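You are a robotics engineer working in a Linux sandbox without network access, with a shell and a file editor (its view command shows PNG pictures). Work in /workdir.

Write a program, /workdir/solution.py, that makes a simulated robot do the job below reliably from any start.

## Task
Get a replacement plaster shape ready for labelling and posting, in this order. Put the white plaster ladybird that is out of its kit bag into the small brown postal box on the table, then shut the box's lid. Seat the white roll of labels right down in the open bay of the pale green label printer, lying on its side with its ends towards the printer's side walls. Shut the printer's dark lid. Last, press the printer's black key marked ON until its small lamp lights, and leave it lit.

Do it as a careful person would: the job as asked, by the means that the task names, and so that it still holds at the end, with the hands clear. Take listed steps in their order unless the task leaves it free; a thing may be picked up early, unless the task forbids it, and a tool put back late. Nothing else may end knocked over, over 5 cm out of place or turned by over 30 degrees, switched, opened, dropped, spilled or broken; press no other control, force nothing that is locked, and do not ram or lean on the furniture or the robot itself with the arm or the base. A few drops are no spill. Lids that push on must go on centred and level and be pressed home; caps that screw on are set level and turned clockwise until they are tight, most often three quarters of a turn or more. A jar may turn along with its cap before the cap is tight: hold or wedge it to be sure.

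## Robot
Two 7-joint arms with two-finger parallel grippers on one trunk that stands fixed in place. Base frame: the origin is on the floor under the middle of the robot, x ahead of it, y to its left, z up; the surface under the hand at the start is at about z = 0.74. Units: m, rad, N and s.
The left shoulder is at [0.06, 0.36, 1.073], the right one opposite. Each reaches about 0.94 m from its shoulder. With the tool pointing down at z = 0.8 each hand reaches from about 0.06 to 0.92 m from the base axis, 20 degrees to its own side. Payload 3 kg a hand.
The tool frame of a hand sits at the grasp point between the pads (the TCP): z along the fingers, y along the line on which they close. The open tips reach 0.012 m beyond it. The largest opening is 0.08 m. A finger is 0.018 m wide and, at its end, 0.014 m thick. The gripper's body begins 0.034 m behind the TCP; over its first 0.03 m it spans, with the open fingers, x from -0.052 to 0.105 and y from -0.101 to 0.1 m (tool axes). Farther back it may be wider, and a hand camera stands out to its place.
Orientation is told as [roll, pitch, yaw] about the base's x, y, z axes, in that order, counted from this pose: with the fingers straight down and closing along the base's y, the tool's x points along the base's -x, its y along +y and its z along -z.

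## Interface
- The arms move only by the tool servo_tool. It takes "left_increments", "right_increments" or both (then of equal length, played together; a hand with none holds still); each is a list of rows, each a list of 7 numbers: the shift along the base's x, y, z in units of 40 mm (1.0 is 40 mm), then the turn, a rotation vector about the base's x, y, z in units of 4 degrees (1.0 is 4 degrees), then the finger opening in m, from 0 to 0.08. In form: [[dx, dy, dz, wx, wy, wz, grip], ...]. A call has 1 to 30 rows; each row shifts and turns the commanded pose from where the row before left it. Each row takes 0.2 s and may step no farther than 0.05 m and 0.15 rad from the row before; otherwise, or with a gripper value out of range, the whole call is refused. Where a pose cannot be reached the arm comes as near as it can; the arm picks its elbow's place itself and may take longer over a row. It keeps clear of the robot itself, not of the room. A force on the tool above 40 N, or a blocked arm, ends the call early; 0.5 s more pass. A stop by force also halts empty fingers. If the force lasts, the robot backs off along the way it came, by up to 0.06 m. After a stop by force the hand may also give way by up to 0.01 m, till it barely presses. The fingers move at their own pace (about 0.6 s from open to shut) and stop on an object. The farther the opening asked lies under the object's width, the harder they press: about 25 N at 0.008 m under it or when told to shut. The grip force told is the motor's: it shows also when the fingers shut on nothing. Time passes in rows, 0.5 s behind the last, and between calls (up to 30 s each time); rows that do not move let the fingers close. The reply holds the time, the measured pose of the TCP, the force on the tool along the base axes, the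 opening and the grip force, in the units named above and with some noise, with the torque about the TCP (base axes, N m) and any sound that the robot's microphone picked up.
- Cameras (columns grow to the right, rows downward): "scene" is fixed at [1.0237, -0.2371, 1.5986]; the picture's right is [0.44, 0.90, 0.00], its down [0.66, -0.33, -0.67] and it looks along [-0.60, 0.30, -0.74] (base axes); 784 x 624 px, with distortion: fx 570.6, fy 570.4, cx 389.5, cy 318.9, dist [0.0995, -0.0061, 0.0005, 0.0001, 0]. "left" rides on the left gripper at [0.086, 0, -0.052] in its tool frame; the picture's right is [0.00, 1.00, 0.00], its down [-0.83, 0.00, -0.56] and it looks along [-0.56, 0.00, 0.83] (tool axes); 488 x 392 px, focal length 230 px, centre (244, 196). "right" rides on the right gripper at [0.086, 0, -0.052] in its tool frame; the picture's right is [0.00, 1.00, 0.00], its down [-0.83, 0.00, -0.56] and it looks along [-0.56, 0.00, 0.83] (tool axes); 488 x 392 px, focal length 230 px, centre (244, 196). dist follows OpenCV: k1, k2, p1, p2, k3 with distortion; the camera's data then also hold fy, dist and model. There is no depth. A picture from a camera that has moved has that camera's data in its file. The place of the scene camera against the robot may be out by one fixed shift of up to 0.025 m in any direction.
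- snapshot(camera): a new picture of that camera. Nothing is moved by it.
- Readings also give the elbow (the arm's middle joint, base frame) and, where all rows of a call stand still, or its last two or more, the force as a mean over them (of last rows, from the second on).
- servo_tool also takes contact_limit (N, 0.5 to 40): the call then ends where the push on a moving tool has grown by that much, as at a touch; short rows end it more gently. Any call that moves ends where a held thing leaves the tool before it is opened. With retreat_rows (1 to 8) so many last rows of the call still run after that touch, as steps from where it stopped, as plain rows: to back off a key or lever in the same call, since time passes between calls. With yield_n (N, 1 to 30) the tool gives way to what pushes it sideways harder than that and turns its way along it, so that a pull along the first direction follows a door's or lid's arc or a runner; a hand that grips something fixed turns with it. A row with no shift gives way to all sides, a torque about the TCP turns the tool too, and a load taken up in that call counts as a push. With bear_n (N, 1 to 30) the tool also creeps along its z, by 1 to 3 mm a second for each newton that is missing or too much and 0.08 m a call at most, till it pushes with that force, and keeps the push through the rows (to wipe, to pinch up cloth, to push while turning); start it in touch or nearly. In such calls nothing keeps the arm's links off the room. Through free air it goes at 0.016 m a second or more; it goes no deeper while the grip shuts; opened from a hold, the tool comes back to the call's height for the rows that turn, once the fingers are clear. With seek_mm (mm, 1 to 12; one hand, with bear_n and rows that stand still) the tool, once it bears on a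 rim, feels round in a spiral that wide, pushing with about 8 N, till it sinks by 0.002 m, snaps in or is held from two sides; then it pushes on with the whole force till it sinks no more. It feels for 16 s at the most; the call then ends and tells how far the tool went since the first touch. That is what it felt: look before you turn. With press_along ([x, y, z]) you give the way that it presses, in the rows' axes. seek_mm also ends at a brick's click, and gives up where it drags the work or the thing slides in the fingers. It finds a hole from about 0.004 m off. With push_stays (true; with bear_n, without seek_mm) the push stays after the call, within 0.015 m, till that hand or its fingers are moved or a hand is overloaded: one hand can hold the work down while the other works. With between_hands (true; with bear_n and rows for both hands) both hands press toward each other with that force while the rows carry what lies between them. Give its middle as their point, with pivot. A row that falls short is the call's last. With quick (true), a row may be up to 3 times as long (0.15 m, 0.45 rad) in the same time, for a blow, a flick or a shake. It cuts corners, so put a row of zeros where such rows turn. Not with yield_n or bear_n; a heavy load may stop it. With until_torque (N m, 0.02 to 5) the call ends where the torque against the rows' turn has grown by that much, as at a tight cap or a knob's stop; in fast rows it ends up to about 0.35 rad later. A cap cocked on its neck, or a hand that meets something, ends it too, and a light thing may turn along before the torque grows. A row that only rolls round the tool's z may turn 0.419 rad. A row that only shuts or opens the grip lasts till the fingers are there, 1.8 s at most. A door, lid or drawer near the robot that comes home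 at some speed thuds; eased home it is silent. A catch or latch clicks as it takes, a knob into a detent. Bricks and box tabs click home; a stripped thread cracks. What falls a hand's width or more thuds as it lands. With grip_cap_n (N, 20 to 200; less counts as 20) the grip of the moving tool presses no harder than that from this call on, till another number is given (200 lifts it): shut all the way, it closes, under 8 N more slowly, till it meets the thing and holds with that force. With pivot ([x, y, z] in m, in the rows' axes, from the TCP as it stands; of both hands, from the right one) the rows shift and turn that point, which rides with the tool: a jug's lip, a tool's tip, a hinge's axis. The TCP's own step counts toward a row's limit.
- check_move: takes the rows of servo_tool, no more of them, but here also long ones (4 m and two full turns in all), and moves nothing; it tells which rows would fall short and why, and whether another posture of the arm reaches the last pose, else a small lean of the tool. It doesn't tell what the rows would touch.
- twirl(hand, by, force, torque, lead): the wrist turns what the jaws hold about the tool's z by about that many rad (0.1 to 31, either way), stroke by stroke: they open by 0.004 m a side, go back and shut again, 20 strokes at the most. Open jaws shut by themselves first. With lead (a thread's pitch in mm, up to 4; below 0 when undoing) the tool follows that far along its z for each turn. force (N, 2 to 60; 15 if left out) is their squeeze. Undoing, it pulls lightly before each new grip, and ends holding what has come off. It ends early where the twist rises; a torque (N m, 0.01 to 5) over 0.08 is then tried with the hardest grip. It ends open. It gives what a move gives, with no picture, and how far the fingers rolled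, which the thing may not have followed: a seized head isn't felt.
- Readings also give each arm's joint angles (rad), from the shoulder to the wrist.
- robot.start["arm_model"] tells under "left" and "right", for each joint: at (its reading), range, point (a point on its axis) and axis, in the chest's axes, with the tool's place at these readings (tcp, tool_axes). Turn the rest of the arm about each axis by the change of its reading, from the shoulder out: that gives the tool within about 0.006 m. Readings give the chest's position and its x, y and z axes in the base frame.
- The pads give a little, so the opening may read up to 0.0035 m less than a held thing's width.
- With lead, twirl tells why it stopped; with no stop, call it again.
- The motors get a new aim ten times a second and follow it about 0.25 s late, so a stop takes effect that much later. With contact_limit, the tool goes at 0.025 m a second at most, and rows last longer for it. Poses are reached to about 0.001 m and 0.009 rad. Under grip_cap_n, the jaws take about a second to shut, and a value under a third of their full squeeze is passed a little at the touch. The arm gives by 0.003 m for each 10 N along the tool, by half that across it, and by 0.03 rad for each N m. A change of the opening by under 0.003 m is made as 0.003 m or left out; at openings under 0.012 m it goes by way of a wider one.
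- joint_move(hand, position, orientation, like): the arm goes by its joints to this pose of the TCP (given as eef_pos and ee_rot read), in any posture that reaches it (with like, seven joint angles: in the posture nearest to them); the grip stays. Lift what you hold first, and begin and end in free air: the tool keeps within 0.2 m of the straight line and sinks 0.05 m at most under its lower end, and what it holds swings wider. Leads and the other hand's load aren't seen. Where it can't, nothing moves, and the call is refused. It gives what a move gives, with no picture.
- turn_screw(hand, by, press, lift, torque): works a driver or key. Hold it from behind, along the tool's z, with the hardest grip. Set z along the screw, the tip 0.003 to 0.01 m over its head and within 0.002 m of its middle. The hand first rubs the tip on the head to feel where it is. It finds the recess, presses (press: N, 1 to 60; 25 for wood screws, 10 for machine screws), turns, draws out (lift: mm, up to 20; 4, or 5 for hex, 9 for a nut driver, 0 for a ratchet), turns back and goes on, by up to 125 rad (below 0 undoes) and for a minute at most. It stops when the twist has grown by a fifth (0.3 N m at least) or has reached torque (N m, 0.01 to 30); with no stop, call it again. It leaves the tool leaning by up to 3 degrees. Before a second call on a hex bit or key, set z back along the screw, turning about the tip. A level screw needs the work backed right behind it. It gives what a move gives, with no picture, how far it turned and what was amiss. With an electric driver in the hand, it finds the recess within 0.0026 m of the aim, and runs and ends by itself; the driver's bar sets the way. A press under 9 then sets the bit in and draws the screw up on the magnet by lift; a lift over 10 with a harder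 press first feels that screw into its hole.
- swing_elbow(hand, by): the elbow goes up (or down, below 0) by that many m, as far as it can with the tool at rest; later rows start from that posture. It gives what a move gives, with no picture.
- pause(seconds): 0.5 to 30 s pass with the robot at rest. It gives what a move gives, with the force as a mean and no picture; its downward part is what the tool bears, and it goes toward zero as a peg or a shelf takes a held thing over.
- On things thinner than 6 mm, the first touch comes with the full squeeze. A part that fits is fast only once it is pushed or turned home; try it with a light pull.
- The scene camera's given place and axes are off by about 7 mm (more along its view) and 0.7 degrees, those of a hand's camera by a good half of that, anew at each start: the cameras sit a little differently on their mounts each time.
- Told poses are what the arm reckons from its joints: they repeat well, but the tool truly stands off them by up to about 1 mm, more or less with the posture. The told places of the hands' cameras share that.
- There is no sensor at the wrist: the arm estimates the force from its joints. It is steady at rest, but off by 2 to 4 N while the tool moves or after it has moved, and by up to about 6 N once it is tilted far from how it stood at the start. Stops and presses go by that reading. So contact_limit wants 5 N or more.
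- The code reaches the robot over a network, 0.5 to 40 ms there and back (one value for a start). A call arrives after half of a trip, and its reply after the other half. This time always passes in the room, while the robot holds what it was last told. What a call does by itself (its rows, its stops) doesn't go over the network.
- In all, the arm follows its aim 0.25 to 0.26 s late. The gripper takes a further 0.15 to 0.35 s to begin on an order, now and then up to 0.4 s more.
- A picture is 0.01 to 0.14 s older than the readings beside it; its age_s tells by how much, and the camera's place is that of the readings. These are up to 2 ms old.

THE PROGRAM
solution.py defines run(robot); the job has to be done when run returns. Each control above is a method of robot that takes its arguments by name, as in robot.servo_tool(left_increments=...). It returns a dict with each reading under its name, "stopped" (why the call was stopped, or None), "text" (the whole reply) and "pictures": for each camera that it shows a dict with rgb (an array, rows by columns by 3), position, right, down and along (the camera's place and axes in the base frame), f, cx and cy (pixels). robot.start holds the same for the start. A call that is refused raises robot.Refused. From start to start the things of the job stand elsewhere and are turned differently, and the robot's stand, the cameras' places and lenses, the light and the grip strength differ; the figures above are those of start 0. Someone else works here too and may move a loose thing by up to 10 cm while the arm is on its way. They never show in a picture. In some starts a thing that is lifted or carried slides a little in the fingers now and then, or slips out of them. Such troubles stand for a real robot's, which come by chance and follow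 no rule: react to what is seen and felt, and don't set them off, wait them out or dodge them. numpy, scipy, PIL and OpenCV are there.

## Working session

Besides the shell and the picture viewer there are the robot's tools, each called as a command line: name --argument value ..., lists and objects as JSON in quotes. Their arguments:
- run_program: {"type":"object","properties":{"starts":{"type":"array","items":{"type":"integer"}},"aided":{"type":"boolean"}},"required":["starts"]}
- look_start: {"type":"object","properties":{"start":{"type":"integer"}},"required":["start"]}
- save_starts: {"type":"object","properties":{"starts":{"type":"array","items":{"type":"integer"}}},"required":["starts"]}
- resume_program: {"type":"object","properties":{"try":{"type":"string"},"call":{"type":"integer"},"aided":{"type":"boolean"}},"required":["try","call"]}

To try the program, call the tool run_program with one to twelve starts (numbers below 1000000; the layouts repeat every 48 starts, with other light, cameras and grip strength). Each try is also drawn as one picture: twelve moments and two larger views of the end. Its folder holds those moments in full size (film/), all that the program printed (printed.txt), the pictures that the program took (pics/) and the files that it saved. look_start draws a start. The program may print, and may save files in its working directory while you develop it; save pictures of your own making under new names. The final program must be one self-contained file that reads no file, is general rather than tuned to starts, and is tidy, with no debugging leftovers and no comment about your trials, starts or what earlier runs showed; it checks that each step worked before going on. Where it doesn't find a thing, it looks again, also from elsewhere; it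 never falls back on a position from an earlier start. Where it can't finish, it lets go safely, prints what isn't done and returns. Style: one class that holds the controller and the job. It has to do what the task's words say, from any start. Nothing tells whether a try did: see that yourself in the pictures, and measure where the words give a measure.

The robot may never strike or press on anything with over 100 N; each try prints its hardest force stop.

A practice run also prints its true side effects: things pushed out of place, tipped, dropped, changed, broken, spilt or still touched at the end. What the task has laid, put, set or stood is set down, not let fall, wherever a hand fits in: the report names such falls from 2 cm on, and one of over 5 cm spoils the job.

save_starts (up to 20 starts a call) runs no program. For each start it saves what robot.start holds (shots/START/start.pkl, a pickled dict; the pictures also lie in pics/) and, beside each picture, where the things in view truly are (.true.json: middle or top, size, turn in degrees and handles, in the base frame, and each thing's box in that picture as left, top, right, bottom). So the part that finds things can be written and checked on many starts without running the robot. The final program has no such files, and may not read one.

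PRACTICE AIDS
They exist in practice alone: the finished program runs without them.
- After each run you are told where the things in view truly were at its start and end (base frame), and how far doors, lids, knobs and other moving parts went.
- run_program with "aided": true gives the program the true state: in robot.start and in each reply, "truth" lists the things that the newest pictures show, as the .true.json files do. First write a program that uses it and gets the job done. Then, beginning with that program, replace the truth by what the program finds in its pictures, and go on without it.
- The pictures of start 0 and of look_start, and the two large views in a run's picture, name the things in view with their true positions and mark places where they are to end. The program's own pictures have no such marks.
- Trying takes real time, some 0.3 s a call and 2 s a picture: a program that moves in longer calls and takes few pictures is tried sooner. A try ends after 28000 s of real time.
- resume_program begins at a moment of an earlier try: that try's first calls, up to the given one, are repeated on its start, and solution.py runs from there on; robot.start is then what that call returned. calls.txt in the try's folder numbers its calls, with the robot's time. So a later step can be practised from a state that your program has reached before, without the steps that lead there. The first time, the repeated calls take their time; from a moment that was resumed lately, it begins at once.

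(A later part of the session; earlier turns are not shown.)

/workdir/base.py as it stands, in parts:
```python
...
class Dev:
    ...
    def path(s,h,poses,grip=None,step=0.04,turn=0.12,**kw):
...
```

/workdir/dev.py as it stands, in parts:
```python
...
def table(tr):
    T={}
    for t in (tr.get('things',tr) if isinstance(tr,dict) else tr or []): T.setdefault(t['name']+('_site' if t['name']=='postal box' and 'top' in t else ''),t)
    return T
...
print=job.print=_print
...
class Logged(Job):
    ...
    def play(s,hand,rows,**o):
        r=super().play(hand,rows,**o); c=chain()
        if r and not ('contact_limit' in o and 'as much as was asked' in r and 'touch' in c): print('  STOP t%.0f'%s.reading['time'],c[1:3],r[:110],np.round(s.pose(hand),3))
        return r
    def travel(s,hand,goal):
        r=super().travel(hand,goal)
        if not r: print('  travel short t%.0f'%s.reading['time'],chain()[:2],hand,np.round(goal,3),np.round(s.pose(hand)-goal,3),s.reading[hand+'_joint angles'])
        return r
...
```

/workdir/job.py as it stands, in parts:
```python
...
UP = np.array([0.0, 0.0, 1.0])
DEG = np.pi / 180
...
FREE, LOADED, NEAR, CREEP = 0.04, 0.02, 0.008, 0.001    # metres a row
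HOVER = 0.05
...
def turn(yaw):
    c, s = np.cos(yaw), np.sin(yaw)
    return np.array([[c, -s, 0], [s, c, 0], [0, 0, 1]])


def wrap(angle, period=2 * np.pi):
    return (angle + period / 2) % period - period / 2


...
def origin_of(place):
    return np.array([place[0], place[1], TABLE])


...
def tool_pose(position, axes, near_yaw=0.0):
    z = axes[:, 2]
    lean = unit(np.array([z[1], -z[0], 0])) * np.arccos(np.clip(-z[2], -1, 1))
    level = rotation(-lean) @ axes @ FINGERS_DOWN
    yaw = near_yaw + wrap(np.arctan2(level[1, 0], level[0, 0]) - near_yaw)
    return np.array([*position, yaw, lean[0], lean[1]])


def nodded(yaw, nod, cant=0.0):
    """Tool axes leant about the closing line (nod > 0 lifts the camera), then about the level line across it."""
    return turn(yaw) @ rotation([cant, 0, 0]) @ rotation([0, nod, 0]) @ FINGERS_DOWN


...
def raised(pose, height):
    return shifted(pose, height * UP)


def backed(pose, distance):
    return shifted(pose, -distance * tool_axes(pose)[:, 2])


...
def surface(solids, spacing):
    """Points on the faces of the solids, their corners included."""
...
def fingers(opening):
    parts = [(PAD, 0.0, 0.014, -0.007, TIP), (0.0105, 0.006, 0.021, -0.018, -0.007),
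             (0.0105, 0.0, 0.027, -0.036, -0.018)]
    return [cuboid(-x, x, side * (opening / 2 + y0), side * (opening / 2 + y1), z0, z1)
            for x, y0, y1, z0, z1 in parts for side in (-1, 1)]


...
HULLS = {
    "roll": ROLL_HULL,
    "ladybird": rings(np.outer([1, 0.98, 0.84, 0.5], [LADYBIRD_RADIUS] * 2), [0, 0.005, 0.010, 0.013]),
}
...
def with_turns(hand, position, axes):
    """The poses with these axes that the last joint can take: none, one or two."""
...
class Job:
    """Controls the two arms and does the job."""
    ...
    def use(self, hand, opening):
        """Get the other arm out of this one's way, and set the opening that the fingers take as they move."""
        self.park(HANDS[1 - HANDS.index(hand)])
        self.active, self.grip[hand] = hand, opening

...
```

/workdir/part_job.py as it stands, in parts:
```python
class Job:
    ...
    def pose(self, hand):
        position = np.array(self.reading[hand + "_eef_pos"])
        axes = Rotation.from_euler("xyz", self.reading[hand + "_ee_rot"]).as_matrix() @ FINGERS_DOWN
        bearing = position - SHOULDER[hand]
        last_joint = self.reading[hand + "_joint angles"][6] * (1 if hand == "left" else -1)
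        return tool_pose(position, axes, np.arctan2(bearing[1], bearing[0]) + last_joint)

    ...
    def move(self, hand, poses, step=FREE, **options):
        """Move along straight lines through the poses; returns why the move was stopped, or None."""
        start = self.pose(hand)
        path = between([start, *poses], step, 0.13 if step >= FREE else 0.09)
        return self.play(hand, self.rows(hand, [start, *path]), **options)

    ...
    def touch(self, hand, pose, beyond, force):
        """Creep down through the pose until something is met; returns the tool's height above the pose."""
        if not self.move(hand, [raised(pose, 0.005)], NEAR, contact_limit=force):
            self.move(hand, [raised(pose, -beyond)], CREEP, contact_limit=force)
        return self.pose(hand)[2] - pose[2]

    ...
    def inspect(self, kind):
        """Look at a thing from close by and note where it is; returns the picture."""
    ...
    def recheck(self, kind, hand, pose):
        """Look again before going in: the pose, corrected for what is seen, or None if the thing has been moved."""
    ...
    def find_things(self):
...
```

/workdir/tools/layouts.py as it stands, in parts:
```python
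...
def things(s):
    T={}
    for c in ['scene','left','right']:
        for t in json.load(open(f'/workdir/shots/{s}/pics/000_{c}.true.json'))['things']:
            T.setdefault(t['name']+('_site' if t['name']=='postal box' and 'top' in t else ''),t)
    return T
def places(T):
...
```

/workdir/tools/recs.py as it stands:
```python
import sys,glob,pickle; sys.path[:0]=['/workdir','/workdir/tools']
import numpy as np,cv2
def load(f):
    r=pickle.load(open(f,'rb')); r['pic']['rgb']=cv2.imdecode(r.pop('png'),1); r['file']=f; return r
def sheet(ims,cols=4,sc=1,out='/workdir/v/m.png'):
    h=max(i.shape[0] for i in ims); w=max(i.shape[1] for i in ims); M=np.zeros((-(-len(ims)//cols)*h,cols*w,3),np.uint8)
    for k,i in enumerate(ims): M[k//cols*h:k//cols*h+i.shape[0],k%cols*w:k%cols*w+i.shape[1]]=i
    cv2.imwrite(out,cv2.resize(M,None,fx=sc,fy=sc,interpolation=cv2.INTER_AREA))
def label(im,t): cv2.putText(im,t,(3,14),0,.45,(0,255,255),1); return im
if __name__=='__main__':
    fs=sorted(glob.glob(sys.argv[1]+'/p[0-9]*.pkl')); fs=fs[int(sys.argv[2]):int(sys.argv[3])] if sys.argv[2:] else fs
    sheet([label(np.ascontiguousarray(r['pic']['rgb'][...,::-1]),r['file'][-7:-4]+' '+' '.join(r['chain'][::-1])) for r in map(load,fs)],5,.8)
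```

```bash
cd /workdir && cut -c1-200 runs/013_start34/log.txt | tail -n +33; sed -n '50,90p' runs/013_start34/calls.txt | cut -c1-260; python tools/recs.py runs/013_start34 12 27
```

```text
touch box -0.0019
.find p17 t106 ladybird watch/inspect/pack_ladybird 1.24 [ 0.457 -0.151  0.   ] err 2.8 moved 1
Done: put the ladybird into the box
.find p18 t107 box watch/inspect/shut_lid 1.18 [ 0.467 -0.154  4.47 ] err 4.1 moved 2
.find p19 t116 box shut_lid None  err 0.0 moved 0
touch lid box 0.0002 
.find p20 t136 box watch/inspect/shut_lid 1.22 [ 0.457 -0.154  4.465] err 3.3 moved 11
.find p21 t137 box watch/inspect/shut_lid 1.22 [ 0.457 -0.154  4.466] err 3.2 moved 0
Done: shut the box
.find p22 t144 roll watch/inspect/load_roll 0.93 [0.907 0.07  1.995] err 2.2 moved 1
  move_roll [0.907 0.07  1.995]
.find p23 t148 roll watch/recheck/drag 0.88 [0.907 0.072 2.007] err 1.8 moved 2
drag touch 0.0007 [-2.3, 1.0, 6.6] [-0.033  0.073  0.   ] [ 0.898  0.091  0.802 -0.716 -0.424 -0.487]
drag end [ 0.865  0.165  0.798 -0.714 -0.421 -0.492] [-0.2, -0.8, 0.4]
  find p24 t166 roll watch/inspect/load_roll 0.77 [0.903 0.085 1.998] err 2.8 moved 65
.find p25 t167 roll watch/inspect/load_roll 0.94 [0.903 0.085 1.997] err 2.8 moved 0
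  move_roll [0.903 0.085 1.997]
.find p26 t174 roll watch/recheck/pick 1.24 [0.901 0.086 1.973] err 0.4 moved 3
.find p27 t177 roll close_on/pick/move_roll 1.21 [0.901 0.086 1.972] err 0.3 moved 0
.find p28 t214 roll watch/inspect/load_roll 1.20 [0.798 0.101 2.535] err 1.8 moved 9
.find p29 t215 roll watch/inspect/load_roll 1.20 [0.798 0.101 2.542] err 1.8 moved 0
.find p30 t220 roll watch/recheck/pick 1.25 [0.797 0.102 2.534] err 0.9 moved 1
.find p31 t222 roll close_on/pick/load_roll 1.03 [0.797 0.102 2.533] err 1.0 moved 0
.find p32 t235 printer watch/recheck/set_into 1.01 [ 0.818 -0.032  4.444] err 0.4 moved 1
touch printer 0.0007
.find p33 t249 roll watch/inspect/load_roll 0.98 [ 0.816 -0.032  1.317] err 3.3 moved 2
Done: seat the roll in the printer
.find p34 t250 printer watch/inspect/shut_lid 1.13 [ 0.818 -0.033  4.445] err 0.4 moved 1
.find p35 t261 printer shut_lid None  err 0.0 moved 0
touch lid printer -0.0016 click
.find p36 t279 printer watch/inspect/shut_lid 1.16 [ 0.813 -0.038  4.424] err 2.9 moved 7
.find p37 t280 printer watch/inspect/shut_lid 1.14 [ 0.813 -0.038  4.423] err 2.8 moved 0
Done: shut the printer
.find p38 t283 printer watch/recheck/switch_on 1.00 [ 0.813 -0.035  4.418] err 2.9 moved 2
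touch key -0.0009 clickclick
.find p39 t293 printer watch/inspect/switch_on 1.15 [ 0.813 -0.038  4.425] err 2.9 moved 3
Done: switch the printer on
50 106.0 s snapshot
51 107.1 s servo_tool
52 107.2 s snapshot
53 112.5 s servo_tool
54 115.8 s servo_tool
55 115.8 s snapshot
56 118.2 s servo_tool
57 124.8 s servo_tool
58 127.1 s servo_tool
59 129.2 s servo_tool
60 130.2 s servo_tool
61 132.6 s servo_tool
62 133.7 s servo_tool
63 135.5 s servo_tool
64 135.6 s snapshot
65 137.2 s pause
66 137.2 s snapshot
67 140.0 s servo_tool
68 144.3 s servo_tool
69 144.3 s snapshot
70 148.5 s servo_tool
71 148.6 s snapshot
72 151.2 s servo_tool
73 152.9 s servo_tool
74 155.2 s servo_tool
75 160.1 s servo_tool
76 162.4 s servo_tool
77 165.5 s servo_tool
78 165.5 s snapshot
79 166.9 s pause
80 166.9 s snapshot
81 173.7 s servo_tool
82 173.7 s snapshot
83 176.5 s servo_tool
84 177.4 s servo_tool
85 177.4 s snapshot
86 179.4 s servo_tool
87 180.4 s servo_tool
88 200.8 s servo_tool
89 201.8 s servo_tool
90 204.3 s servo_tool
```

View /workdir/v/m.png

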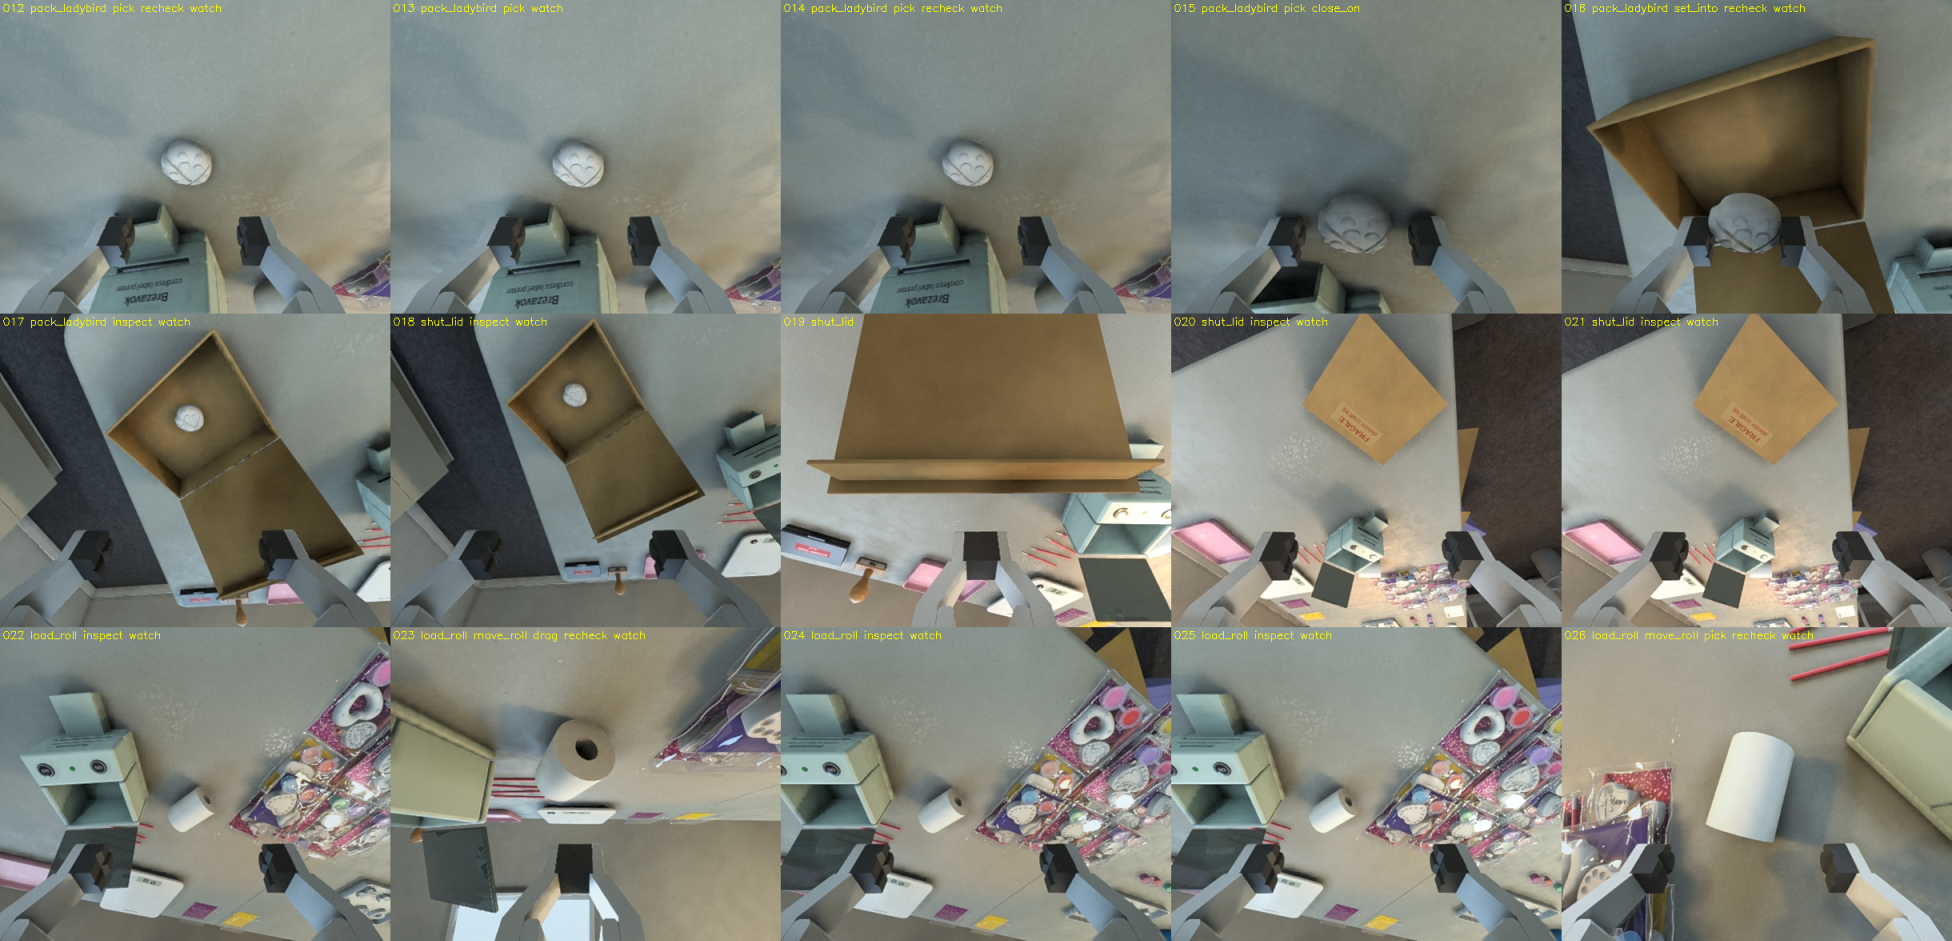

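```bash
cd /workdir && cp solution.py /tmp/stub.py && cat > solution.py <<'E'
import sys; sys.path.insert(0,'/workdir')
from dev import *
def run(robot):
    j=Job(robot); j.grip['left']=0.0
    def tell():
        o=robot.snapshot(camera='left'); T=table(o.get('truth')); print(j.pose('left'),j.reading['left_ft_force'],places(T).get('roll'))
    tell()
    for k in range(8):
        j.play('left',[[-0.033/80*2/.04*1,0.073/80*2/.04,0,0,0,0,0]]*2); tell()
E
```

```text
(no output)
```

resume_program --try "013_start34" --call 74 --aided true

```text
start 34: the program ran to its end; ended at 163 s after 17 calls; force stops 0; side effects: label roll is still touched; picture: runs/014_start34/film.png
truly, at the start (base frame, m): plaster ladybird middle [0.679, 0.066, 0.746], turned 110.0 degrees; postal box top [0.463, -0.153, 0.743], turned -103.0 degrees; postal box lid middle [0.575, -0.18, 0.845], turned to 130.0 degrees (shut 0.0, open 130.0); label roll middle [0.906, 0.072, 0.764], turned -67.0 degrees; label roll bay top [0.818, -0.032, 0.752], turned -105.0 degrees; printer lid middle [0.869, -0.046, 0.848], turned to 110.0 degrees (shut 0.0, open 110.0); printer power key middle [0.773, 0.011, 0.81], slid to -0.0 (shut 0.0, open 0.002); printer print key middle [0.757, -0.047, 0.81], slid to -0.0 (shut 0.0, open 0.002); label printer middle [0.778, -0.022, 0.775], turned -105.0 degrees; postal box middle [0.463, -0.153, 0.762], turned -103.0 degrees; plaster heart ring middle [0.83, 0.32, 0.747], turned -134.0 degrees; red and pink paint strip middle [0.809, 0.348, 0.748], turned -142.0 degrees; ring painting kit middle [0.834, 0.326, 0.749], turned -137.0 degrees; self-seal flap middle [0.869, 0.286, 0.749], turned to 0.0 degrees (shut 0.0, open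 165.0); crimson and blue paint strip middle [0.915, 0.236, 0.766], turned -138.0 degrees; red and peach paint strip middle [0.886, 0.271, 0.748], turned -142.0 degrees
truly, at the end (base frame, m): postal box top [0.459, -0.152, 0.743], turned -103.0 degrees; postal box lid middle [0.451, -0.15, 0.785], turned to -0.0 degrees (shut 0.0, open 130.0); label roll middle [0.898, 0.091, 0.777], turned -68.0 degrees; printer lid middle [0.869, -0.046, 0.848], turned to 110.0 degrees (shut 0.0, open 110.0); plaster swirl heart middle [0.966, 0.165, 0.747], turned -134.0 degrees; large dotted plaster heart middle [0.934, 0.21, 0.765], turned -134.0 degrees; lips painting kit middle [0.944, 0.219, 0.767], turned -132.0 degrees; love painting kit middle [0.979, 0.176, 0.749], turned -139.0 degrees; self-seal flap middle [0.985, 0.183, 0.767], turned to 0.0 degrees (shut 0.0, open 165.0); self-seal flap middle [0.941, 0.215, 0.749], turned to 0.0 degrees (shut 0.0, open 165.0); blue and pink paint strip middle [0.961, 0.202, 0.748], turned -140.0 degrees; self-seal flap middle [1.013, 0.138, 0.749], turned to 0.0 degrees (shut 0.0, open 165.0); plaster lips middle [0.974, 0.22, 0.765], turned -134.0 degrees; plaster love heart middle [1.001, 0.171, 0.747], turned -134.0 degrees; sweetheart painting kit middle [0.908, 0.251, 0.749], turned -138.0 degrees; label printer middle [0.778, -0.022, 0.775], turned -105.0 degrees
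truly, parts that move: postal box lid turns from 0 (shut) to 130 (open) degrees: 130 at the start, -0 to 130 on the way, -0 at the end; printer lid turns from 0 (shut) to 110 (open) degrees: 110 at the start, 110 to 110 on the way, 110 at the end; printer power key slides from 0 (shut) to 2 (open) mm: -0 at the start, -0 to -0 on the way, -0 at the end; printer print key slides from 0 (shut) to 2 (open) mm: -0 at the start, -0 to -0 on the way, -0 at the end; self-seal flap turns from 0 (shut) to 165 (open) degrees: 0 at the start, 0 to 0 on the way, 0 at the end; card carton right flap turns from 0 (shut) to -90 (open) degrees: -90 at the start, -90 to -90 on the way, -90 at the end; ink pad lid turns from 0 (shut) to 165 (open) degrees: -0 at the start, -0 to -0 on the way, -0 at the end; self-seal flap turns from 0 (shut) to 165 (open) degrees: 0 at the start, 0 to 0 on the way, 0 at the end
[ 0.899  0.091  0.803 -0.713 -0.421 -0.496] [-2.3, 1.0, 6.6] [ 0.906  0.072 -1.169]
[ 0.898  0.093  0.803 -0.716 -0.424 -0.497] [-0.2, -2.8, 5.9] [ 0.905  0.073 -1.169]
[ 0.896  0.098  0.803 -0.716 -0.424 -0.497] [1.7, -4.6, 7.0] [ 0.904  0.077 -1.169]
[ 0.895  0.101  0.804 -0.715 -0.424 -0.498] [-0.2, -3.9, 6.6] [ 0.904  0.079 -1.169]
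[ 0.893  0.104  0.804 -0.714 -0.422 -0.499] [0.5, -2.3, 8.6] [ 0.902  0.081 -1.169]
[ 0.892  0.109  0.804 -0.715 -0.423 -0.497] [-0.9, -1.9, 8.3] [ 0.901  0.083 -1.169]
[ 0.89   0.113  0.804 -0.715 -0.423 -0.497] [-0.7, -1.2, 8.3] [ 0.9    0.086 -1.187]
[ 0.889  0.116  0.804 -0.713 -0.422 -0.498] [-1.1, -0.8, 8.9] [ 0.899  0.088 -1.187]
[ 0.887  0.121  0.802 -0.714 -0.422 -0.496] [-0.4, 0.5, 6.7] [ 0.898  0.091 -1.187]
```

```bash
cd /workdir; cat > solution.py <<'E'
import sys; sys.path.insert(0,'/workdir')
from dev import *
def run(robot):
    j=Logged(robot); j.find_things()
    def tell(h,k):
        o=robot.snapshot(camera=h); T=table(o.get('truth')); t=T.get({'roll':'label roll','ladybird':'plaster ladybird'}[k]); print('  ',j.pose(h)[:3],j.reading[h+'_ft_force'],t and (t.get('centre') or t.get('middle'),t.get('turn')), t and '' or list(T)[:3])
    for kind,along,nod,cant,sgn in (('ladybird',0,30,0,1),('ladybird',0,22,18,-1),('roll',0,25,0,1),('roll',.012,25,0,-1)):
        j.inspect(kind); q=j.places[kind]; h='left'
        yaw=q[2] if kind=='roll' else 0
        if abs(wrap(yaw))>np.pi/2: yaw=wrap(yaw+np.pi)
        axes=nodded(yaw+np.pi*0,-nod*DEG,cant*DEG); sp=surface(fingers(0)[:2],1.0)@axes.T; low=sp[sp[:,2]<sp[:,2].min()+1e-4].mean(0)
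        way=-sgn*turn(yaw)[:,0]
        pose=with_turns(h,origin_of(q)+HULLS[kind][:,2].max()*UP-along*way-low,axes)[0]
        j.use(h,0.0); j.travel(h,backed(pose,HOVER)); pose=j.recheck(kind,h,pose)
        j.move(h,[raised(pose,.012)],NEAR); print(kind,along,nod,cant,'height',j.touch(h,pose,.004,7)); tell(h,kind)
        for k in range(3): j.play(h,[[*(way*.003/.04),0,0,0,0]]*4); tell(h,kind)
        c=raised(j.pose(h),.008); j.move(h,[c,backed(c,HOVER)],NEAR); tell(h,kind); j.places[kind]=q+[*way[:2]*.036,0]
E
python - <<'E'
import sys; sys.path[:0]=['/workdir','/workdir/tools']
from data import *
for s in (0,9,12,15,16,20,21,22,27,32,43): print(s,places(things(s)))
print(things(0)['label roll'])
E
```

```text
0 {'ladybird': array([ 0.482,  0.02 , -2.758]), 'roll': array([0.745, 0.343, 1.047]), 'box': array([ 0.516, -0.162, -3.037]), 'printer': array([0.557, 0.231, 1.326])}
9 {'ladybird': array([0.642, 0.263, 2.827]), 'roll': array([ 0.691,  0.118, -1.937]), 'box': array([ 0.328, -0.102,  0.611]), 'printer': array([ 0.684, -0.189, -3.002])}
12 {'ladybird': array([ 0.691,  0.332, -0.192]), 'roll': array([ 0.538,  0.197, -3.107]), 'box': array([ 0.433, -0.023, -0.14 ]), 'printer': array([ 0.661,  0.004, -2.356])}
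15 {'ladybird': array([ 0.585,  0.241, -2.461]), 'roll': array([0.74 , 0.086, 1.449]), 'box': array([ 0.397, -0.1  , -2.251]), 'printer': array([0.487, 0.073, 1.693])}
16 {'ladybird': array([ 0.65 ,  0.216, -2.793]), 'roll': array([0.756, 0.245, 2.304]), 'box': array([ 0.455, -0.078,  0.454]), 'printer': array([ 0.639, -0.013,  1.501])}
20 {'ladybird': array([0.778, 0.339, 2.199]), 'roll': array([0.737, 0.245, 1.414]), 'box': array([ 0.542, -0.06 , -2.635]), 'printer': array([0.62 , 0.143, 0.628])}
21 {'ladybird': array([0.559, 0.295, 0.681]), 'roll': array([0.631, 0.211, 2.897]), 'box': array([ 0.365, -0.125, -0.087]), 'printer': array([ 0.747,  0.054, -0.628])}
22 {'ladybird': array([0.597, 0.276, 1.85 ]), 'roll': array([0.725, 0.26 , 2.548]), 'box': array([ 0.469, -0.108, -3.019]), 'printer': array([ 0.717,  0.098, -0.541])}
27 {'ladybird': array([0.783, 0.329, 1.606]), 'roll': array([ 0.704,  0.239, -1.868]), 'box': array([ 0.477, -0.099,  2.147]), 'printer': array([0.586, 0.111, 0.279])}
32 {'ladybird': array([ 0.576,  0.201, -2.758]), 'roll': array([ 0.773,  0.158, -1.03 ]), 'box': array([ 0.411, -0.036,  0.785]), 'printer': array([ 0.659, -0.01 , -0.087])}
43 {'ladybird': array([0.564, 0.251, 3.002]), 'roll': array([0.752, 0.21 , 1.623]), 'box': array([ 0.343, -0.046, -2.793]), 'printer': array([ 0.692, -0.033, -2.653])}
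{'name': 'label roll', 'centre': [0.745, 0.343, 0.764], 'size': [0.064, 0.047, 0.047], 'yaw': 60.0, 'tilt': 0, 'foot_top_z': [0.74, 0.787], 'box': [603, 426, 656, 459]}
```

```bash
cd /workdir && sed -i "s/t and (t.get('centre') or t.get('middle'),t.get('turn'))/t and (t['centre'],t['yaw'],t['tilt'])/" solution.py
```

```text
(no output)
```

run_program --starts '[9]' --aided true

```text
start 9: the program crashed; ended at 66 s after 20 calls; force stops 0; side effects: none; picture: runs/015_start9/film.png
truly, at the start (base frame, m): plaster ladybird middle [0.642, 0.263, 0.746], turned 162.0 degrees; postal box top [0.328, -0.102, 0.743], turned 35.0 degrees; postal box lid middle [0.262, -0.007, 0.845], turned to 130.0 degrees (shut 0.0, open 130.0); label roll middle [0.691, 0.118, 0.764], turned -111.0 degrees; label roll bay top [0.684, -0.189, 0.752], turned -172.0 degrees; printer lid middle [0.691, -0.241, 0.848], turned to 110.0 degrees (shut 0.0, open 110.0); printer power key middle [0.706, -0.13, 0.81], slid to -0.0 (shut 0.0, open 0.002); printer print key middle [0.646, -0.138, 0.81], slid to -0.0 (shut 0.0, open 0.002); label printer middle [0.678, -0.148, 0.775], turned -172.0 degrees; ink pad lid middle [0.726, -0.486, 0.755], turned to -0.0 degrees (shut 0.0, open 165.0); ink pad middle [0.728, -0.488, 0.747], turned -135.0 degrees; rubber stamp middle [0.82, -0.424, 0.779], turned -135.0 degrees
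truly, at the end (base frame, m): plaster ladybird middle [0.642, 0.263, 0.746], turned 162.0 degrees; postal box top [0.328, -0.102, 0.743], turned 35.0 degrees; postal box lid middle [0.262, -0.007, 0.845], turned to 130.0 degrees (shut 0.0, open 130.0); label roll middle [0.691, 0.118, 0.764], turned -111.0 degrees; label roll bay top [0.684, -0.189, 0.752], turned -172.0 degrees; printer lid middle [0.691, -0.241, 0.848], turned to 110.0 degrees (shut 0.0, open 110.0); printer power key middle [0.706, -0.13, 0.81], slid to -0.0 (shut 0.0, open 0.002); pink paint lid middle [0.724, 0.407, 0.756], turned to -0.0 degrees (shut 0.0, open 150.0); peach paint lid middle [0.801, 0.331, 0.756], turned to -0.0 degrees (shut 0.0, open 150.0); blue paint lid middle [0.831, 0.295, 0.774], turned to -0.0 degrees (shut 0.0, open 150.0); plaster heart ring middle [0.759, 0.391, 0.747], turned -134.0 degrees; self-seal flap middle [0.799, 0.357, 0.749], turned to 0.0 degrees (shut 0.0, open 165.0); ring painting kit middle [0.763, 0.397, 0.749], turned -137.0 degrees; red and pink paint strip middle [0.738, 0.418, 0.748], turned -142.0 degrees; crimson and blue paint strip middle [0.845, 0.307, 0.766], turned -138.0 degrees; red and peach paint strip middle [0.815, 0.342, 0.748], turned -142.0 degrees
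truly, parts that move: postal box lid turns from 0 (shut) to 130 (open) degrees: 130 at the start, 130 to 130 on the way, 130 at the end; printer lid turns from 0 (shut) to 110 (open) degrees: 110 at the start, 110 to 110 on the way, 110 at the end; printer power key slides from 0 (shut) to 2 (open) mm: -0 at the start, -0 to -0 on the way, -0 at the end; printer print key slides from 0 (shut) to 2 (open) mm: -0 at the start, -0 to -0 on the way, -0 at the end; ink pad lid turns from 0 (shut) to 165 (open) degrees: -0 at the start, -0 to -0 on the way, -0 at the end; kitchen scale tare button slides from 0 (shut) to 2 (open) mm: -0 at the start, -0 to -0 on the way, -0 at the end; blue paint lid turns from 0 (shut) to 150 (open) degrees: -0 at the start, -0 to -0 on the way, -0 at the end; peach paint lid turns from 0 (shut) to 150 (open) degrees: -0 at the start, -0 to -0 on the way, -0 at the end
Traceback (most recent call last):
  File "solution.py", line 13, in run
    pose=with_turns(h,origin_of(q)+HULLS[kind][:,2].max()*UP-along*way-low,axes)[0]
         ~~~~~~~~~~~~~~~~~~~~~~~~~~~~~~~~~~~~~~~~~~~~~~~~~~~~~~~~~~~~~~~~~~~~~~~^^^
IndexError: list index out of range
```

```bash
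cd /workdir && python - <<'E'
s=open('solution.py').read()
s=s.replace("(('ladybird',0,30,0,1),('ladybird',0,22,18,-1),('roll',0,25,0,1),('roll',.012,25,0,-1))","(('ladybird',0,18,0,1),('ladybird',0,-14,14,-1),('roll',0,14,0,1),('roll',.012,14,0,-1))")
s=s.replace("pose=with_turns(h,origin_of(q)+HULLS[kind][:,2].max()*UP-along*way-low,axes)[0]","pose=tool_pose(origin_of(q)+HULLS[kind][:,2].max()*UP-along*way-low,axes)")
open('solution.py','w').write(s)
E
```

```text
(no output)
```

run_program --starts '[9]' --aided true

```text
start 9: the program crashed; ended at 65 s after 24 calls; force stops 0; side effects: none; picture: runs/016_start9/film.png
truly, at the start (base frame, m): plaster ladybird middle [0.642, 0.263, 0.746], turned 162.0 degrees; postal box top [0.328, -0.102, 0.743], turned 35.0 degrees; postal box lid middle [0.262, -0.007, 0.845], turned to 130.0 degrees (shut 0.0, open 130.0); label roll middle [0.691, 0.118, 0.764], turned -111.0 degrees; label roll bay top [0.684, -0.189, 0.752], turned -172.0 degrees; printer lid middle [0.691, -0.241, 0.848], turned to 110.0 degrees (shut 0.0, open 110.0); printer power key middle [0.706, -0.13, 0.81], slid to -0.0 (shut 0.0, open 0.002); printer print key middle [0.646, -0.138, 0.81], slid to -0.0 (shut 0.0, open 0.002); label printer middle [0.678, -0.148, 0.775], turned -172.0 degrees; ink pad lid middle [0.726, -0.486, 0.755], turned to -0.0 degrees (shut 0.0, open 165.0); ink pad middle [0.728, -0.488, 0.747], turned -135.0 degrees; rubber stamp middle [0.82, -0.424, 0.779], turned -135.0 degrees
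truly, at the end (base frame, m): plaster ladybird middle [0.593, 0.249, 0.746], turned 176.0 degrees; postal box top [0.328, -0.102, 0.743], turned 35.0 degrees; postal box lid middle [0.262, -0.007, 0.845], turned to 130.0 degrees (shut 0.0, open 130.0); label roll middle [0.691, 0.118, 0.764], turned -111.0 degrees; label roll bay top [0.684, -0.189, 0.752], turned -172.0 degrees; printer lid middle [0.691, -0.241, 0.848], turned to 110.0 degrees (shut 0.0, open 110.0); printer power key middle [0.706, -0.13, 0.81], slid to -0.0 (shut 0.0, open 0.002); pink paint lid middle [0.724, 0.407, 0.756], turned to -0.0 degrees (shut 0.0, open 150.0); peach paint lid middle [0.801, 0.331, 0.756], turned to -0.0 degrees (shut 0.0, open 150.0); plaster heart ring middle [0.759, 0.391, 0.747], turned -134.0 degrees; ring painting kit middle [0.763, 0.397, 0.749], turned -137.0 degrees; red and pink paint strip middle [0.738, 0.418, 0.748], turned -142.0 degrees; self-seal flap middle [0.799, 0.357, 0.749], turned to 0.0 degrees (shut 0.0, open 165.0); blue paint lid middle [0.831, 0.295, 0.774], turned to -0.0 degrees (shut 0.0, open 150.0); red and peach paint strip middle [0.815, 0.342, 0.748], turned -142.0 degrees; plaster sweetheart plaque middle [0.829, 0.313, 0.747], turned -134.0 degrees
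truly, parts that move: postal box lid turns from 0 (shut) to 130 (open) degrees: 130 at the start, 130 to 130 on the way, 130 at the end; printer lid turns from 0 (shut) to 110 (open) degrees: 110 at the start, 110 to 110 on the way, 110 at the end; printer power key slides from 0 (shut) to 2 (open) mm: -0 at the start, -0 to -0 on the way, -0 at the end; printer print key slides from 0 (shut) to 2 (open) mm: -0 at the start, -0 to -0 on the way, -0 at the end; ink pad lid turns from 0 (shut) to 165 (open) degrees: -0 at the start, -0 to -0 on the way, -0 at the end; kitchen scale tare button slides from 0 (shut) to 2 (open) mm: -0 at the start, -0 to -0 on the way, -0 at the end; blue paint lid turns from 0 (shut) to 150 (open) degrees: -0 at the start, -0 to -0 on the way, -0 at the end; peach paint lid turns from 0 (shut) to 150 (open) degrees: -0 at the start, -0 to -0 on the way, -0 at the end
  find p8 t64 ladybird watch/recheck 0.78 [0.594 0.248 0.   ] err 1.8 moved 50
Traceback (most recent call last):
  File "solution.py", line 15, in run
    j.move(h,[raised(pose,.012)],NEAR); print(kind,along,nod,cant,'height',j.touch(h,pose,.004,7)); tell(h,kind)
              ~~~~~~^^^^^^^^^^^
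  File "/workdir/job.py", line 118, in raised
    return shifted(pose, height * UP)
  File "/workdir/job.py", line 114, in shifted
    return pose + np.array([*shift, 0, 0, 0])
           ~~~~~^~~~~~~~~~~~~~~~~~~~~~~~~~~~~
TypeError: unsupported operand type(s) for +: 'NoneType' and 'float'
```

```bash
cd /workdir && cat > solution.py <<'E'
import sys; sys.path.insert(0,'/workdir')
from dev import *
def run(robot):
    j=Logged(robot); j.find_things()
    def tell(h,k):
        o=robot.snapshot(camera=h); T=table(o.get('truth')); t=T.get({'roll':'label roll','ladybird':'plaster ladybird'}[k]); print('  ',j.pose(h)[:3],j.reading[h+'_ft_force'],t and (t['centre'],t['yaw'],t['tilt']))
    for kind,along,nod,cant,sgn in (('ladybird',0,18,0,-1),('ladybird',0,-14,14,1),('roll',0,14,0,1),('roll',.012,14,0,-1)):
      j.inspect(kind)
      for _ in range(3):
        q=j.places[kind]; h='left'
        yaw=q[2] if kind=='roll' else 0
        if abs(wrap(yaw))>np.pi/2: yaw=yaw+np.pi
        yaw=wrap(yaw)
        axes=nodded(yaw,-nod*DEG,cant*DEG); sp=surface(fingers(0)[:2],1.0)@axes.T; low=sp[sp[:,2]<sp[:,2].min()+1e-4].mean(0)
        way=-sgn*turn(yaw)[:,0]
        pose=tool_pose(origin_of(q)+HULLS[kind][:,2].max()*UP-along*way-low,axes)
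        j.use(h,0.0); j.travel(h,backed(pose,HOVER)); pose=j.recheck(kind,h,pose)
        if pose is None: continue
        j.move(h,[raised(pose,.012)],NEAR); print(kind,along,nod,cant,'height',j.touch(h,pose,.004,7)); tell(h,kind)
        for k in range(3): j.play(h,[[*(way*.003/.04),0,0,0,0]]*4); tell(h,kind)
        c=raised(j.pose(h),.008); j.move(h,[c,backed(c,HOVER)],NEAR); tell(h,kind); j.places[kind]=q+[*way[:2]*.036,0]
        break
E
```

```text
(no output)
```

run_program --starts '[9]' --aided true

```text
start 9: the program ran to its end; ended at 131 s after 86 calls; force stops 0; side effects: none; picture: runs/017_start9/film.png
truly, at the start (base frame, m): plaster ladybird middle [0.642, 0.263, 0.746], turned 162.0 degrees; postal box top [0.328, -0.102, 0.743], turned 35.0 degrees; postal box lid middle [0.262, -0.007, 0.845], turned to 130.0 degrees (shut 0.0, open 130.0); label roll middle [0.691, 0.118, 0.764], turned -111.0 degrees; label roll bay top [0.684, -0.189, 0.752], turned -172.0 degrees; printer lid middle [0.691, -0.241, 0.848], turned to 110.0 degrees (shut 0.0, open 110.0); printer power key middle [0.706, -0.13, 0.81], slid to -0.0 (shut 0.0, open 0.002); printer print key middle [0.646, -0.138, 0.81], slid to -0.0 (shut 0.0, open 0.002); label printer middle [0.678, -0.148, 0.775], turned -172.0 degrees; ink pad lid middle [0.726, -0.486, 0.755], turned to -0.0 degrees (shut 0.0, open 165.0); ink pad middle [0.728, -0.488, 0.747], turned -135.0 degrees; rubber stamp middle [0.82, -0.424, 0.779], turned -135.0 degrees
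truly, at the end (base frame, m): plaster ladybird middle [0.638, 0.262, 0.746], turned 162.0 degrees; postal box top [0.328, -0.102, 0.743], turned 35.0 degrees; postal box lid middle [0.262, -0.007, 0.845], turned to 130.0 degrees (shut 0.0, open 130.0); label roll middle [0.691, 0.12, 0.764], turned -110.0 degrees; label roll bay top [0.684, -0.189, 0.752], turned -172.0 degrees; printer lid middle [0.691, -0.241, 0.848], turned to 110.0 degrees (shut 0.0, open 110.0); printer power key middle [0.706, -0.13, 0.81], slid to -0.0 (shut 0.0, open 0.002); mini paint brush middle [0.838, 0.011, 0.742], turned -132.0 degrees; blue paint lid middle [0.831, 0.295, 0.774], turned to -0.0 degrees (shut 0.0, open 150.0); large dotted plaster heart middle [0.864, 0.28, 0.765], turned -134.0 degrees; mini paint brush middle [0.856, -0.013, 0.742], turned -140.0 degrees; peach paint lid middle [0.801, 0.331, 0.756], turned to -0.0 degrees (shut 0.0, open 150.0); crimson and blue paint strip middle [0.845, 0.307, 0.766], turned -138.0 degrees; plaster swirl heart middle [0.896, 0.236, 0.747], turned -134.0 degrees; plaster sweetheart plaque middle [0.829, 0.313, 0.747], turned -134.0 degrees; lips painting kit middle [0.874, 0.289, 0.767], turned -132.0 degrees
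truly, parts that move: postal box lid turns from 0 (shut) to 130 (open) degrees: 130 at the start, 130 to 130 on the way, 130 at the end; printer lid turns from 0 (shut) to 110 (open) degrees: 110 at the start, 110 to 110 on the way, 110 at the end; printer power key slides from 0 (shut) to 2 (open) mm: -0 at the start, -0 to -0 on the way, -0 at the end; printer print key slides from 0 (shut) to 2 (open) mm: -0 at the start, -0 to -0 on the way, -0 at the end; ink pad lid turns from 0 (shut) to 165 (open) degrees: -0 at the start, -0 to -0 on the way, -0 at the end; kitchen scale tare button slides from 0 (shut) to 2 (open) mm: -0 at the start, -0 to -0 on the way, -0 at the end; blue paint lid turns from 0 (shut) to 150 (open) degrees: -0 at the start, -0 to -0 on the way, -0 at the end; peach paint lid turns from 0 (shut) to 150 (open) degrees: -0 at the start, -0 to -0 on the way, -0 at the end
ladybird 0 18 0 height -0.0001
   [0.652 0.261 0.767] [-0.9, -2.1, 2.2] ([0.642, 0.263, 0.746], 162.0, 0)
   [0.664 0.261 0.767] [-1.5, -1.8, 0.3] ([0.644, 0.263, 0.746], 162.0, 0)
   [0.676 0.261 0.767] [-1.8, -2.3, 0.2] ([0.644, 0.263, 0.746], 162.0, 0)
   [0.688 0.26  0.767] [-1.0, -1.5, 0.4] ([0.644, 0.263, 0.746], 162.0, 0)
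   [0.672 0.261 0.822] [0.2, -2.8, -0.8] ([0.644, 0.263, 0.746], 162.0, 0)
  find p9 t78 ladybird watch/inspect 0.99 [0.644 0.261 0.   ] err 2.2 moved 34
ladybird 0 -14 14 height -0.0003
   [0.639 0.272 0.769] [0.8, -0.2, 0.2] ([0.644, 0.263, 0.746], 162.0, 0)
   [0.627 0.272 0.769] [0.9, -2.4, -0.9] ([0.64, 0.262, 0.746], 162.0, 0)
   [0.615 0.271 0.769] [-0.1, -1.5, -1.0] ([0.638, 0.262, 0.746], 162.0, 0)
   [0.603 0.271 0.77 ] [-0.5, -1.0, -1.4] ([0.638, 0.262, 0.746], 162.0, 0)
   [0.615 0.26  0.824] [1.4, -1.2, -0.1] ([0.638, 0.262, 0.746], 162.0, 0)
roll 0 14 0 height 0.0003
   [0.694 0.122 0.801] [0.3, 0.1, 0.1] ([0.691, 0.118, 0.764], -111.0, 0)
   [0.689 0.111 0.801] [0.8, -0.9, -1.2] ([0.69, 0.117, 0.764], -111.0, 0)
   [0.685 0.1   0.801] [1.0, -1.1, -0.5] ([0.69, 0.117, 0.764], -111.0, 0)
   [0.68  0.089 0.801] [-0.1, -0.9, -1.7] ([0.69, 0.117, 0.764], -111.0, 0)
   [0.676 0.077 0.857] [-0.5, -1.9, -1.3] ([0.69, 0.117, 0.764], -111.0, 0)
  find p14 t114 roll watch/inspect 0.99 [0.69  0.116 1.205] err 1.0 moved 35
roll 0.0120 14 0 height 0.0005
   [0.689 0.111 0.801] [-2.3, -0.5, -0.8] ([0.69, 0.117, 0.764], -111.0, 0)
   [0.694 0.122 0.801] [-1.0, -2.5, 0.4] ([0.691, 0.119, 0.763], -111.0, 0)
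   [0.698 0.133 0.801] [-0.3, -3.1, -0.5] ([0.691, 0.12, 0.764], -110.0, 0)
   [0.702 0.144 0.801] [0.0, -1.9, -0.9] ([0.691, 0.12, 0.764], -110.0, 0)
   [0.697 0.133 0.858] [-0.3, -0.8, 2.0] ([0.691, 0.12, 0.764], -110.0, 0)
```

```bash
cd /workdir && sed -i "s/for k in range(3): j.play(h,\[\[\*(way\*.003\/.04),0,0,0,0\]\]\*4); tell(h,kind)/j.play(h,[[0]*7]*4+[[*(way*.003\/.04),0,0,0,0]]*12,bear_n=8,press_along=[0,0,-1]); tell(h,kind); print(j.reading['text'][:200])/" solution.py; grep bear solution.py
```

```text
        j.play(h,[[0]*7]*4+[[*(way*.003/.04),0,0,0,0]]*12,bear_n=8,press_along=[0,0,-1]); tell(h,kind); print(j.reading['text'][:200])
```

run_program --starts '[9]' --aided true

```text
start 9: the program ran to its end; ended at 124 s after 66 calls; force stops 0; side effects: none; picture: runs/018_start9/film.png
truly, at the start (base frame, m): plaster ladybird middle [0.642, 0.263, 0.746], turned 162.0 degrees; postal box top [0.328, -0.102, 0.743], turned 35.0 degrees; postal box lid middle [0.262, -0.007, 0.845], turned to 130.0 degrees (shut 0.0, open 130.0); label roll middle [0.691, 0.118, 0.764], turned -111.0 degrees; label roll bay top [0.684, -0.189, 0.752], turned -172.0 degrees; printer lid middle [0.691, -0.241, 0.848], turned to 110.0 degrees (shut 0.0, open 110.0); printer power key middle [0.706, -0.13, 0.81], slid to -0.0 (shut 0.0, open 0.002); printer print key middle [0.646, -0.138, 0.81], slid to -0.0 (shut 0.0, open 0.002); label printer middle [0.678, -0.148, 0.775], turned -172.0 degrees; ink pad lid middle [0.726, -0.486, 0.755], turned to -0.0 degrees (shut 0.0, open 165.0); ink pad middle [0.728, -0.488, 0.747], turned -135.0 degrees; rubber stamp middle [0.82, -0.424, 0.779], turned -135.0 degrees
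truly, at the end (base frame, m): plaster ladybird middle [0.641, 0.262, 0.746], turned 162.0 degrees; postal box top [0.328, -0.102, 0.743], turned 35.0 degrees; postal box lid middle [0.262, -0.007, 0.845], turned to 130.0 degrees (shut 0.0, open 130.0); label roll middle [0.692, 0.118, 0.764], turned -111.0 degrees; label roll bay top [0.684, -0.189, 0.752], turned -172.0 degrees; printer lid middle [0.691, -0.241, 0.848], turned to 110.0 degrees (shut 0.0, open 110.0); printer power key middle [0.706, -0.13, 0.81], slid to -0.0 (shut 0.0, open 0.002); mini paint brush middle [0.838, 0.011, 0.742], turned -132.0 degrees; mini paint brush middle [0.856, -0.013, 0.742], turned -140.0 degrees; printer print key middle [0.646, -0.138, 0.81], slid to -0.0 (shut 0.0, open 0.002); blue paint lid middle [0.831, 0.295, 0.774], turned to -0.0 degrees (shut 0.0, open 150.0); mini paint brush middle [0.875, -0.037, 0.742], turned -127.0 degrees; large dotted plaster heart middle [0.864, 0.28, 0.765], turned -134.0 degrees; plaster swirl heart middle [0.896, 0.236, 0.747], turned -134.0 degrees; label printer middle [0.678, -0.148, 0.775], turned -172.0 degrees; crimson and blue paint strip middle [0.845, 0.307, 0.766], turned -138.0 degrees
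truly, parts that move: postal box lid turns from 0 (shut) to 130 (open) degrees: 130 at the start, 130 to 130 on the way, 130 at the end; printer lid turns from 0 (shut) to 110 (open) degrees: 110 at the start, 110 to 110 on the way, 110 at the end; printer power key slides from 0 (shut) to 2 (open) mm: -0 at the start, -0 to -0 on the way, -0 at the end; printer print key slides from 0 (shut) to 2 (open) mm: -0 at the start, -0 to -0 on the way, -0 at the end; ink pad lid turns from 0 (shut) to 165 (open) degrees: -0 at the start, -0 to -0 on the way, -0 at the end; kitchen scale tare button slides from 0 (shut) to 2 (open) mm: -0 at the start, -0 to -0 on the way, -0 at the end; blue paint lid turns from 0 (shut) to 150 (open) degrees: -0 at the start, -0 to -0 on the way, -0 at the end; peach paint lid turns from 0 (shut) to 150 (open) degrees: -0 at the start, -0 to -0 on the way, -0 at the end
ladybird 0 18 0 height 0.0000
   [0.652 0.261 0.767] [-1.9, -2.3, 0.4] ([0.642, 0.262, 0.746], 162.0, 0)
   [0.688 0.261 0.767] [-3.4, -1.2, 5.9] ([0.678, 0.262, 0.746], 162.0, 0)
time: 71.3
left_eef_pos: [0.6879, 0.2609, 0.767]
left_ee_rot: [0.0, -0.316, 0.003]
left_ft_force: [-3.4, -1.2, 5.9]
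left_ft_torque: [0.02, -0.03, 0.12]
left_width: 0.0
left_finger_force: 25.5
left_joi
   [0.672 0.261 0.819] [-1.1, -0.7, 0.7] ([0.677, 0.262, 0.746], 162.0, 0)
ladybird 0 -14 14 height -0.0003
   [0.673 0.271 0.769] [1.0, -0.4, -0.6] ([0.677, 0.262, 0.746], 162.0, 0)
   [0.639 0.27  0.769] [4.0, -1.8, 6.8] ([0.643, 0.262, 0.746], 162.0, 0)
time: 86.3
left_eef_pos: [0.6386, 0.27, 0.7692]
left_ee_rot: [0.244, 0.228, 0.059]
left_ft_force: [4.0, -1.8, 6.8]
left_ft_torque: [-0.1, -0.1, 0.09]
left_width: 0.0
left_finger_force: 23.1
left_joint
   [0.648 0.26  0.821] [-1.4, -0.4, -0.4] ([0.641, 0.262, 0.746], 162.0, 0)
roll 0 14 0 height 0.0005
   [0.694 0.123 0.801] [-2.3, -0.3, 0.2] ([0.691, 0.118, 0.764], -111.0, 0)
   [0.682 0.091 0.801] [1.2, 0.9, 8.6] ([0.679, 0.086, 0.763], -111.0, 0)
time: 103.0
left_eef_pos: [0.6819, 0.0908, 0.8011]
left_ee_rot: [-0.003, -0.25, 1.197]
left_ft_force: [1.2, 0.9, 8.6]
left_ft_torque: [0.01, -0.18, 0.13]
left_width: 0.0
left_finger_force: 26.1
left_j
   [0.675 0.079 0.852] [-0.3, -2.8, -2.2] ([0.679, 0.085, 0.764], -111.0, 0)
roll 0.0120 14 0 height 0.0002
   [0.678 0.078 0.801] [-0.4, -0.2, 1.3] ([0.679, 0.085, 0.764], -111.0, 0)
   [0.691 0.111 0.801] [-0.5, -2.3, 8.3] ([0.692, 0.118, 0.763], -111.0, 0)
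time: 121.8
left_eef_pos: [0.6909, 0.1111, 0.8012]
left_ee_rot: [-0.005, -0.237, 1.197]
left_ft_force: [-0.5, -2.3, 8.3]
left_ft_torque: [-0.12, 0.03, 0.16]
left_width: 0.0
left_finger_force: 26.7
lef
   [0.686 0.102 0.853] [-1.3, -1.0, -0.6] ([0.692, 0.118, 0.764], -111.0, 0)
```

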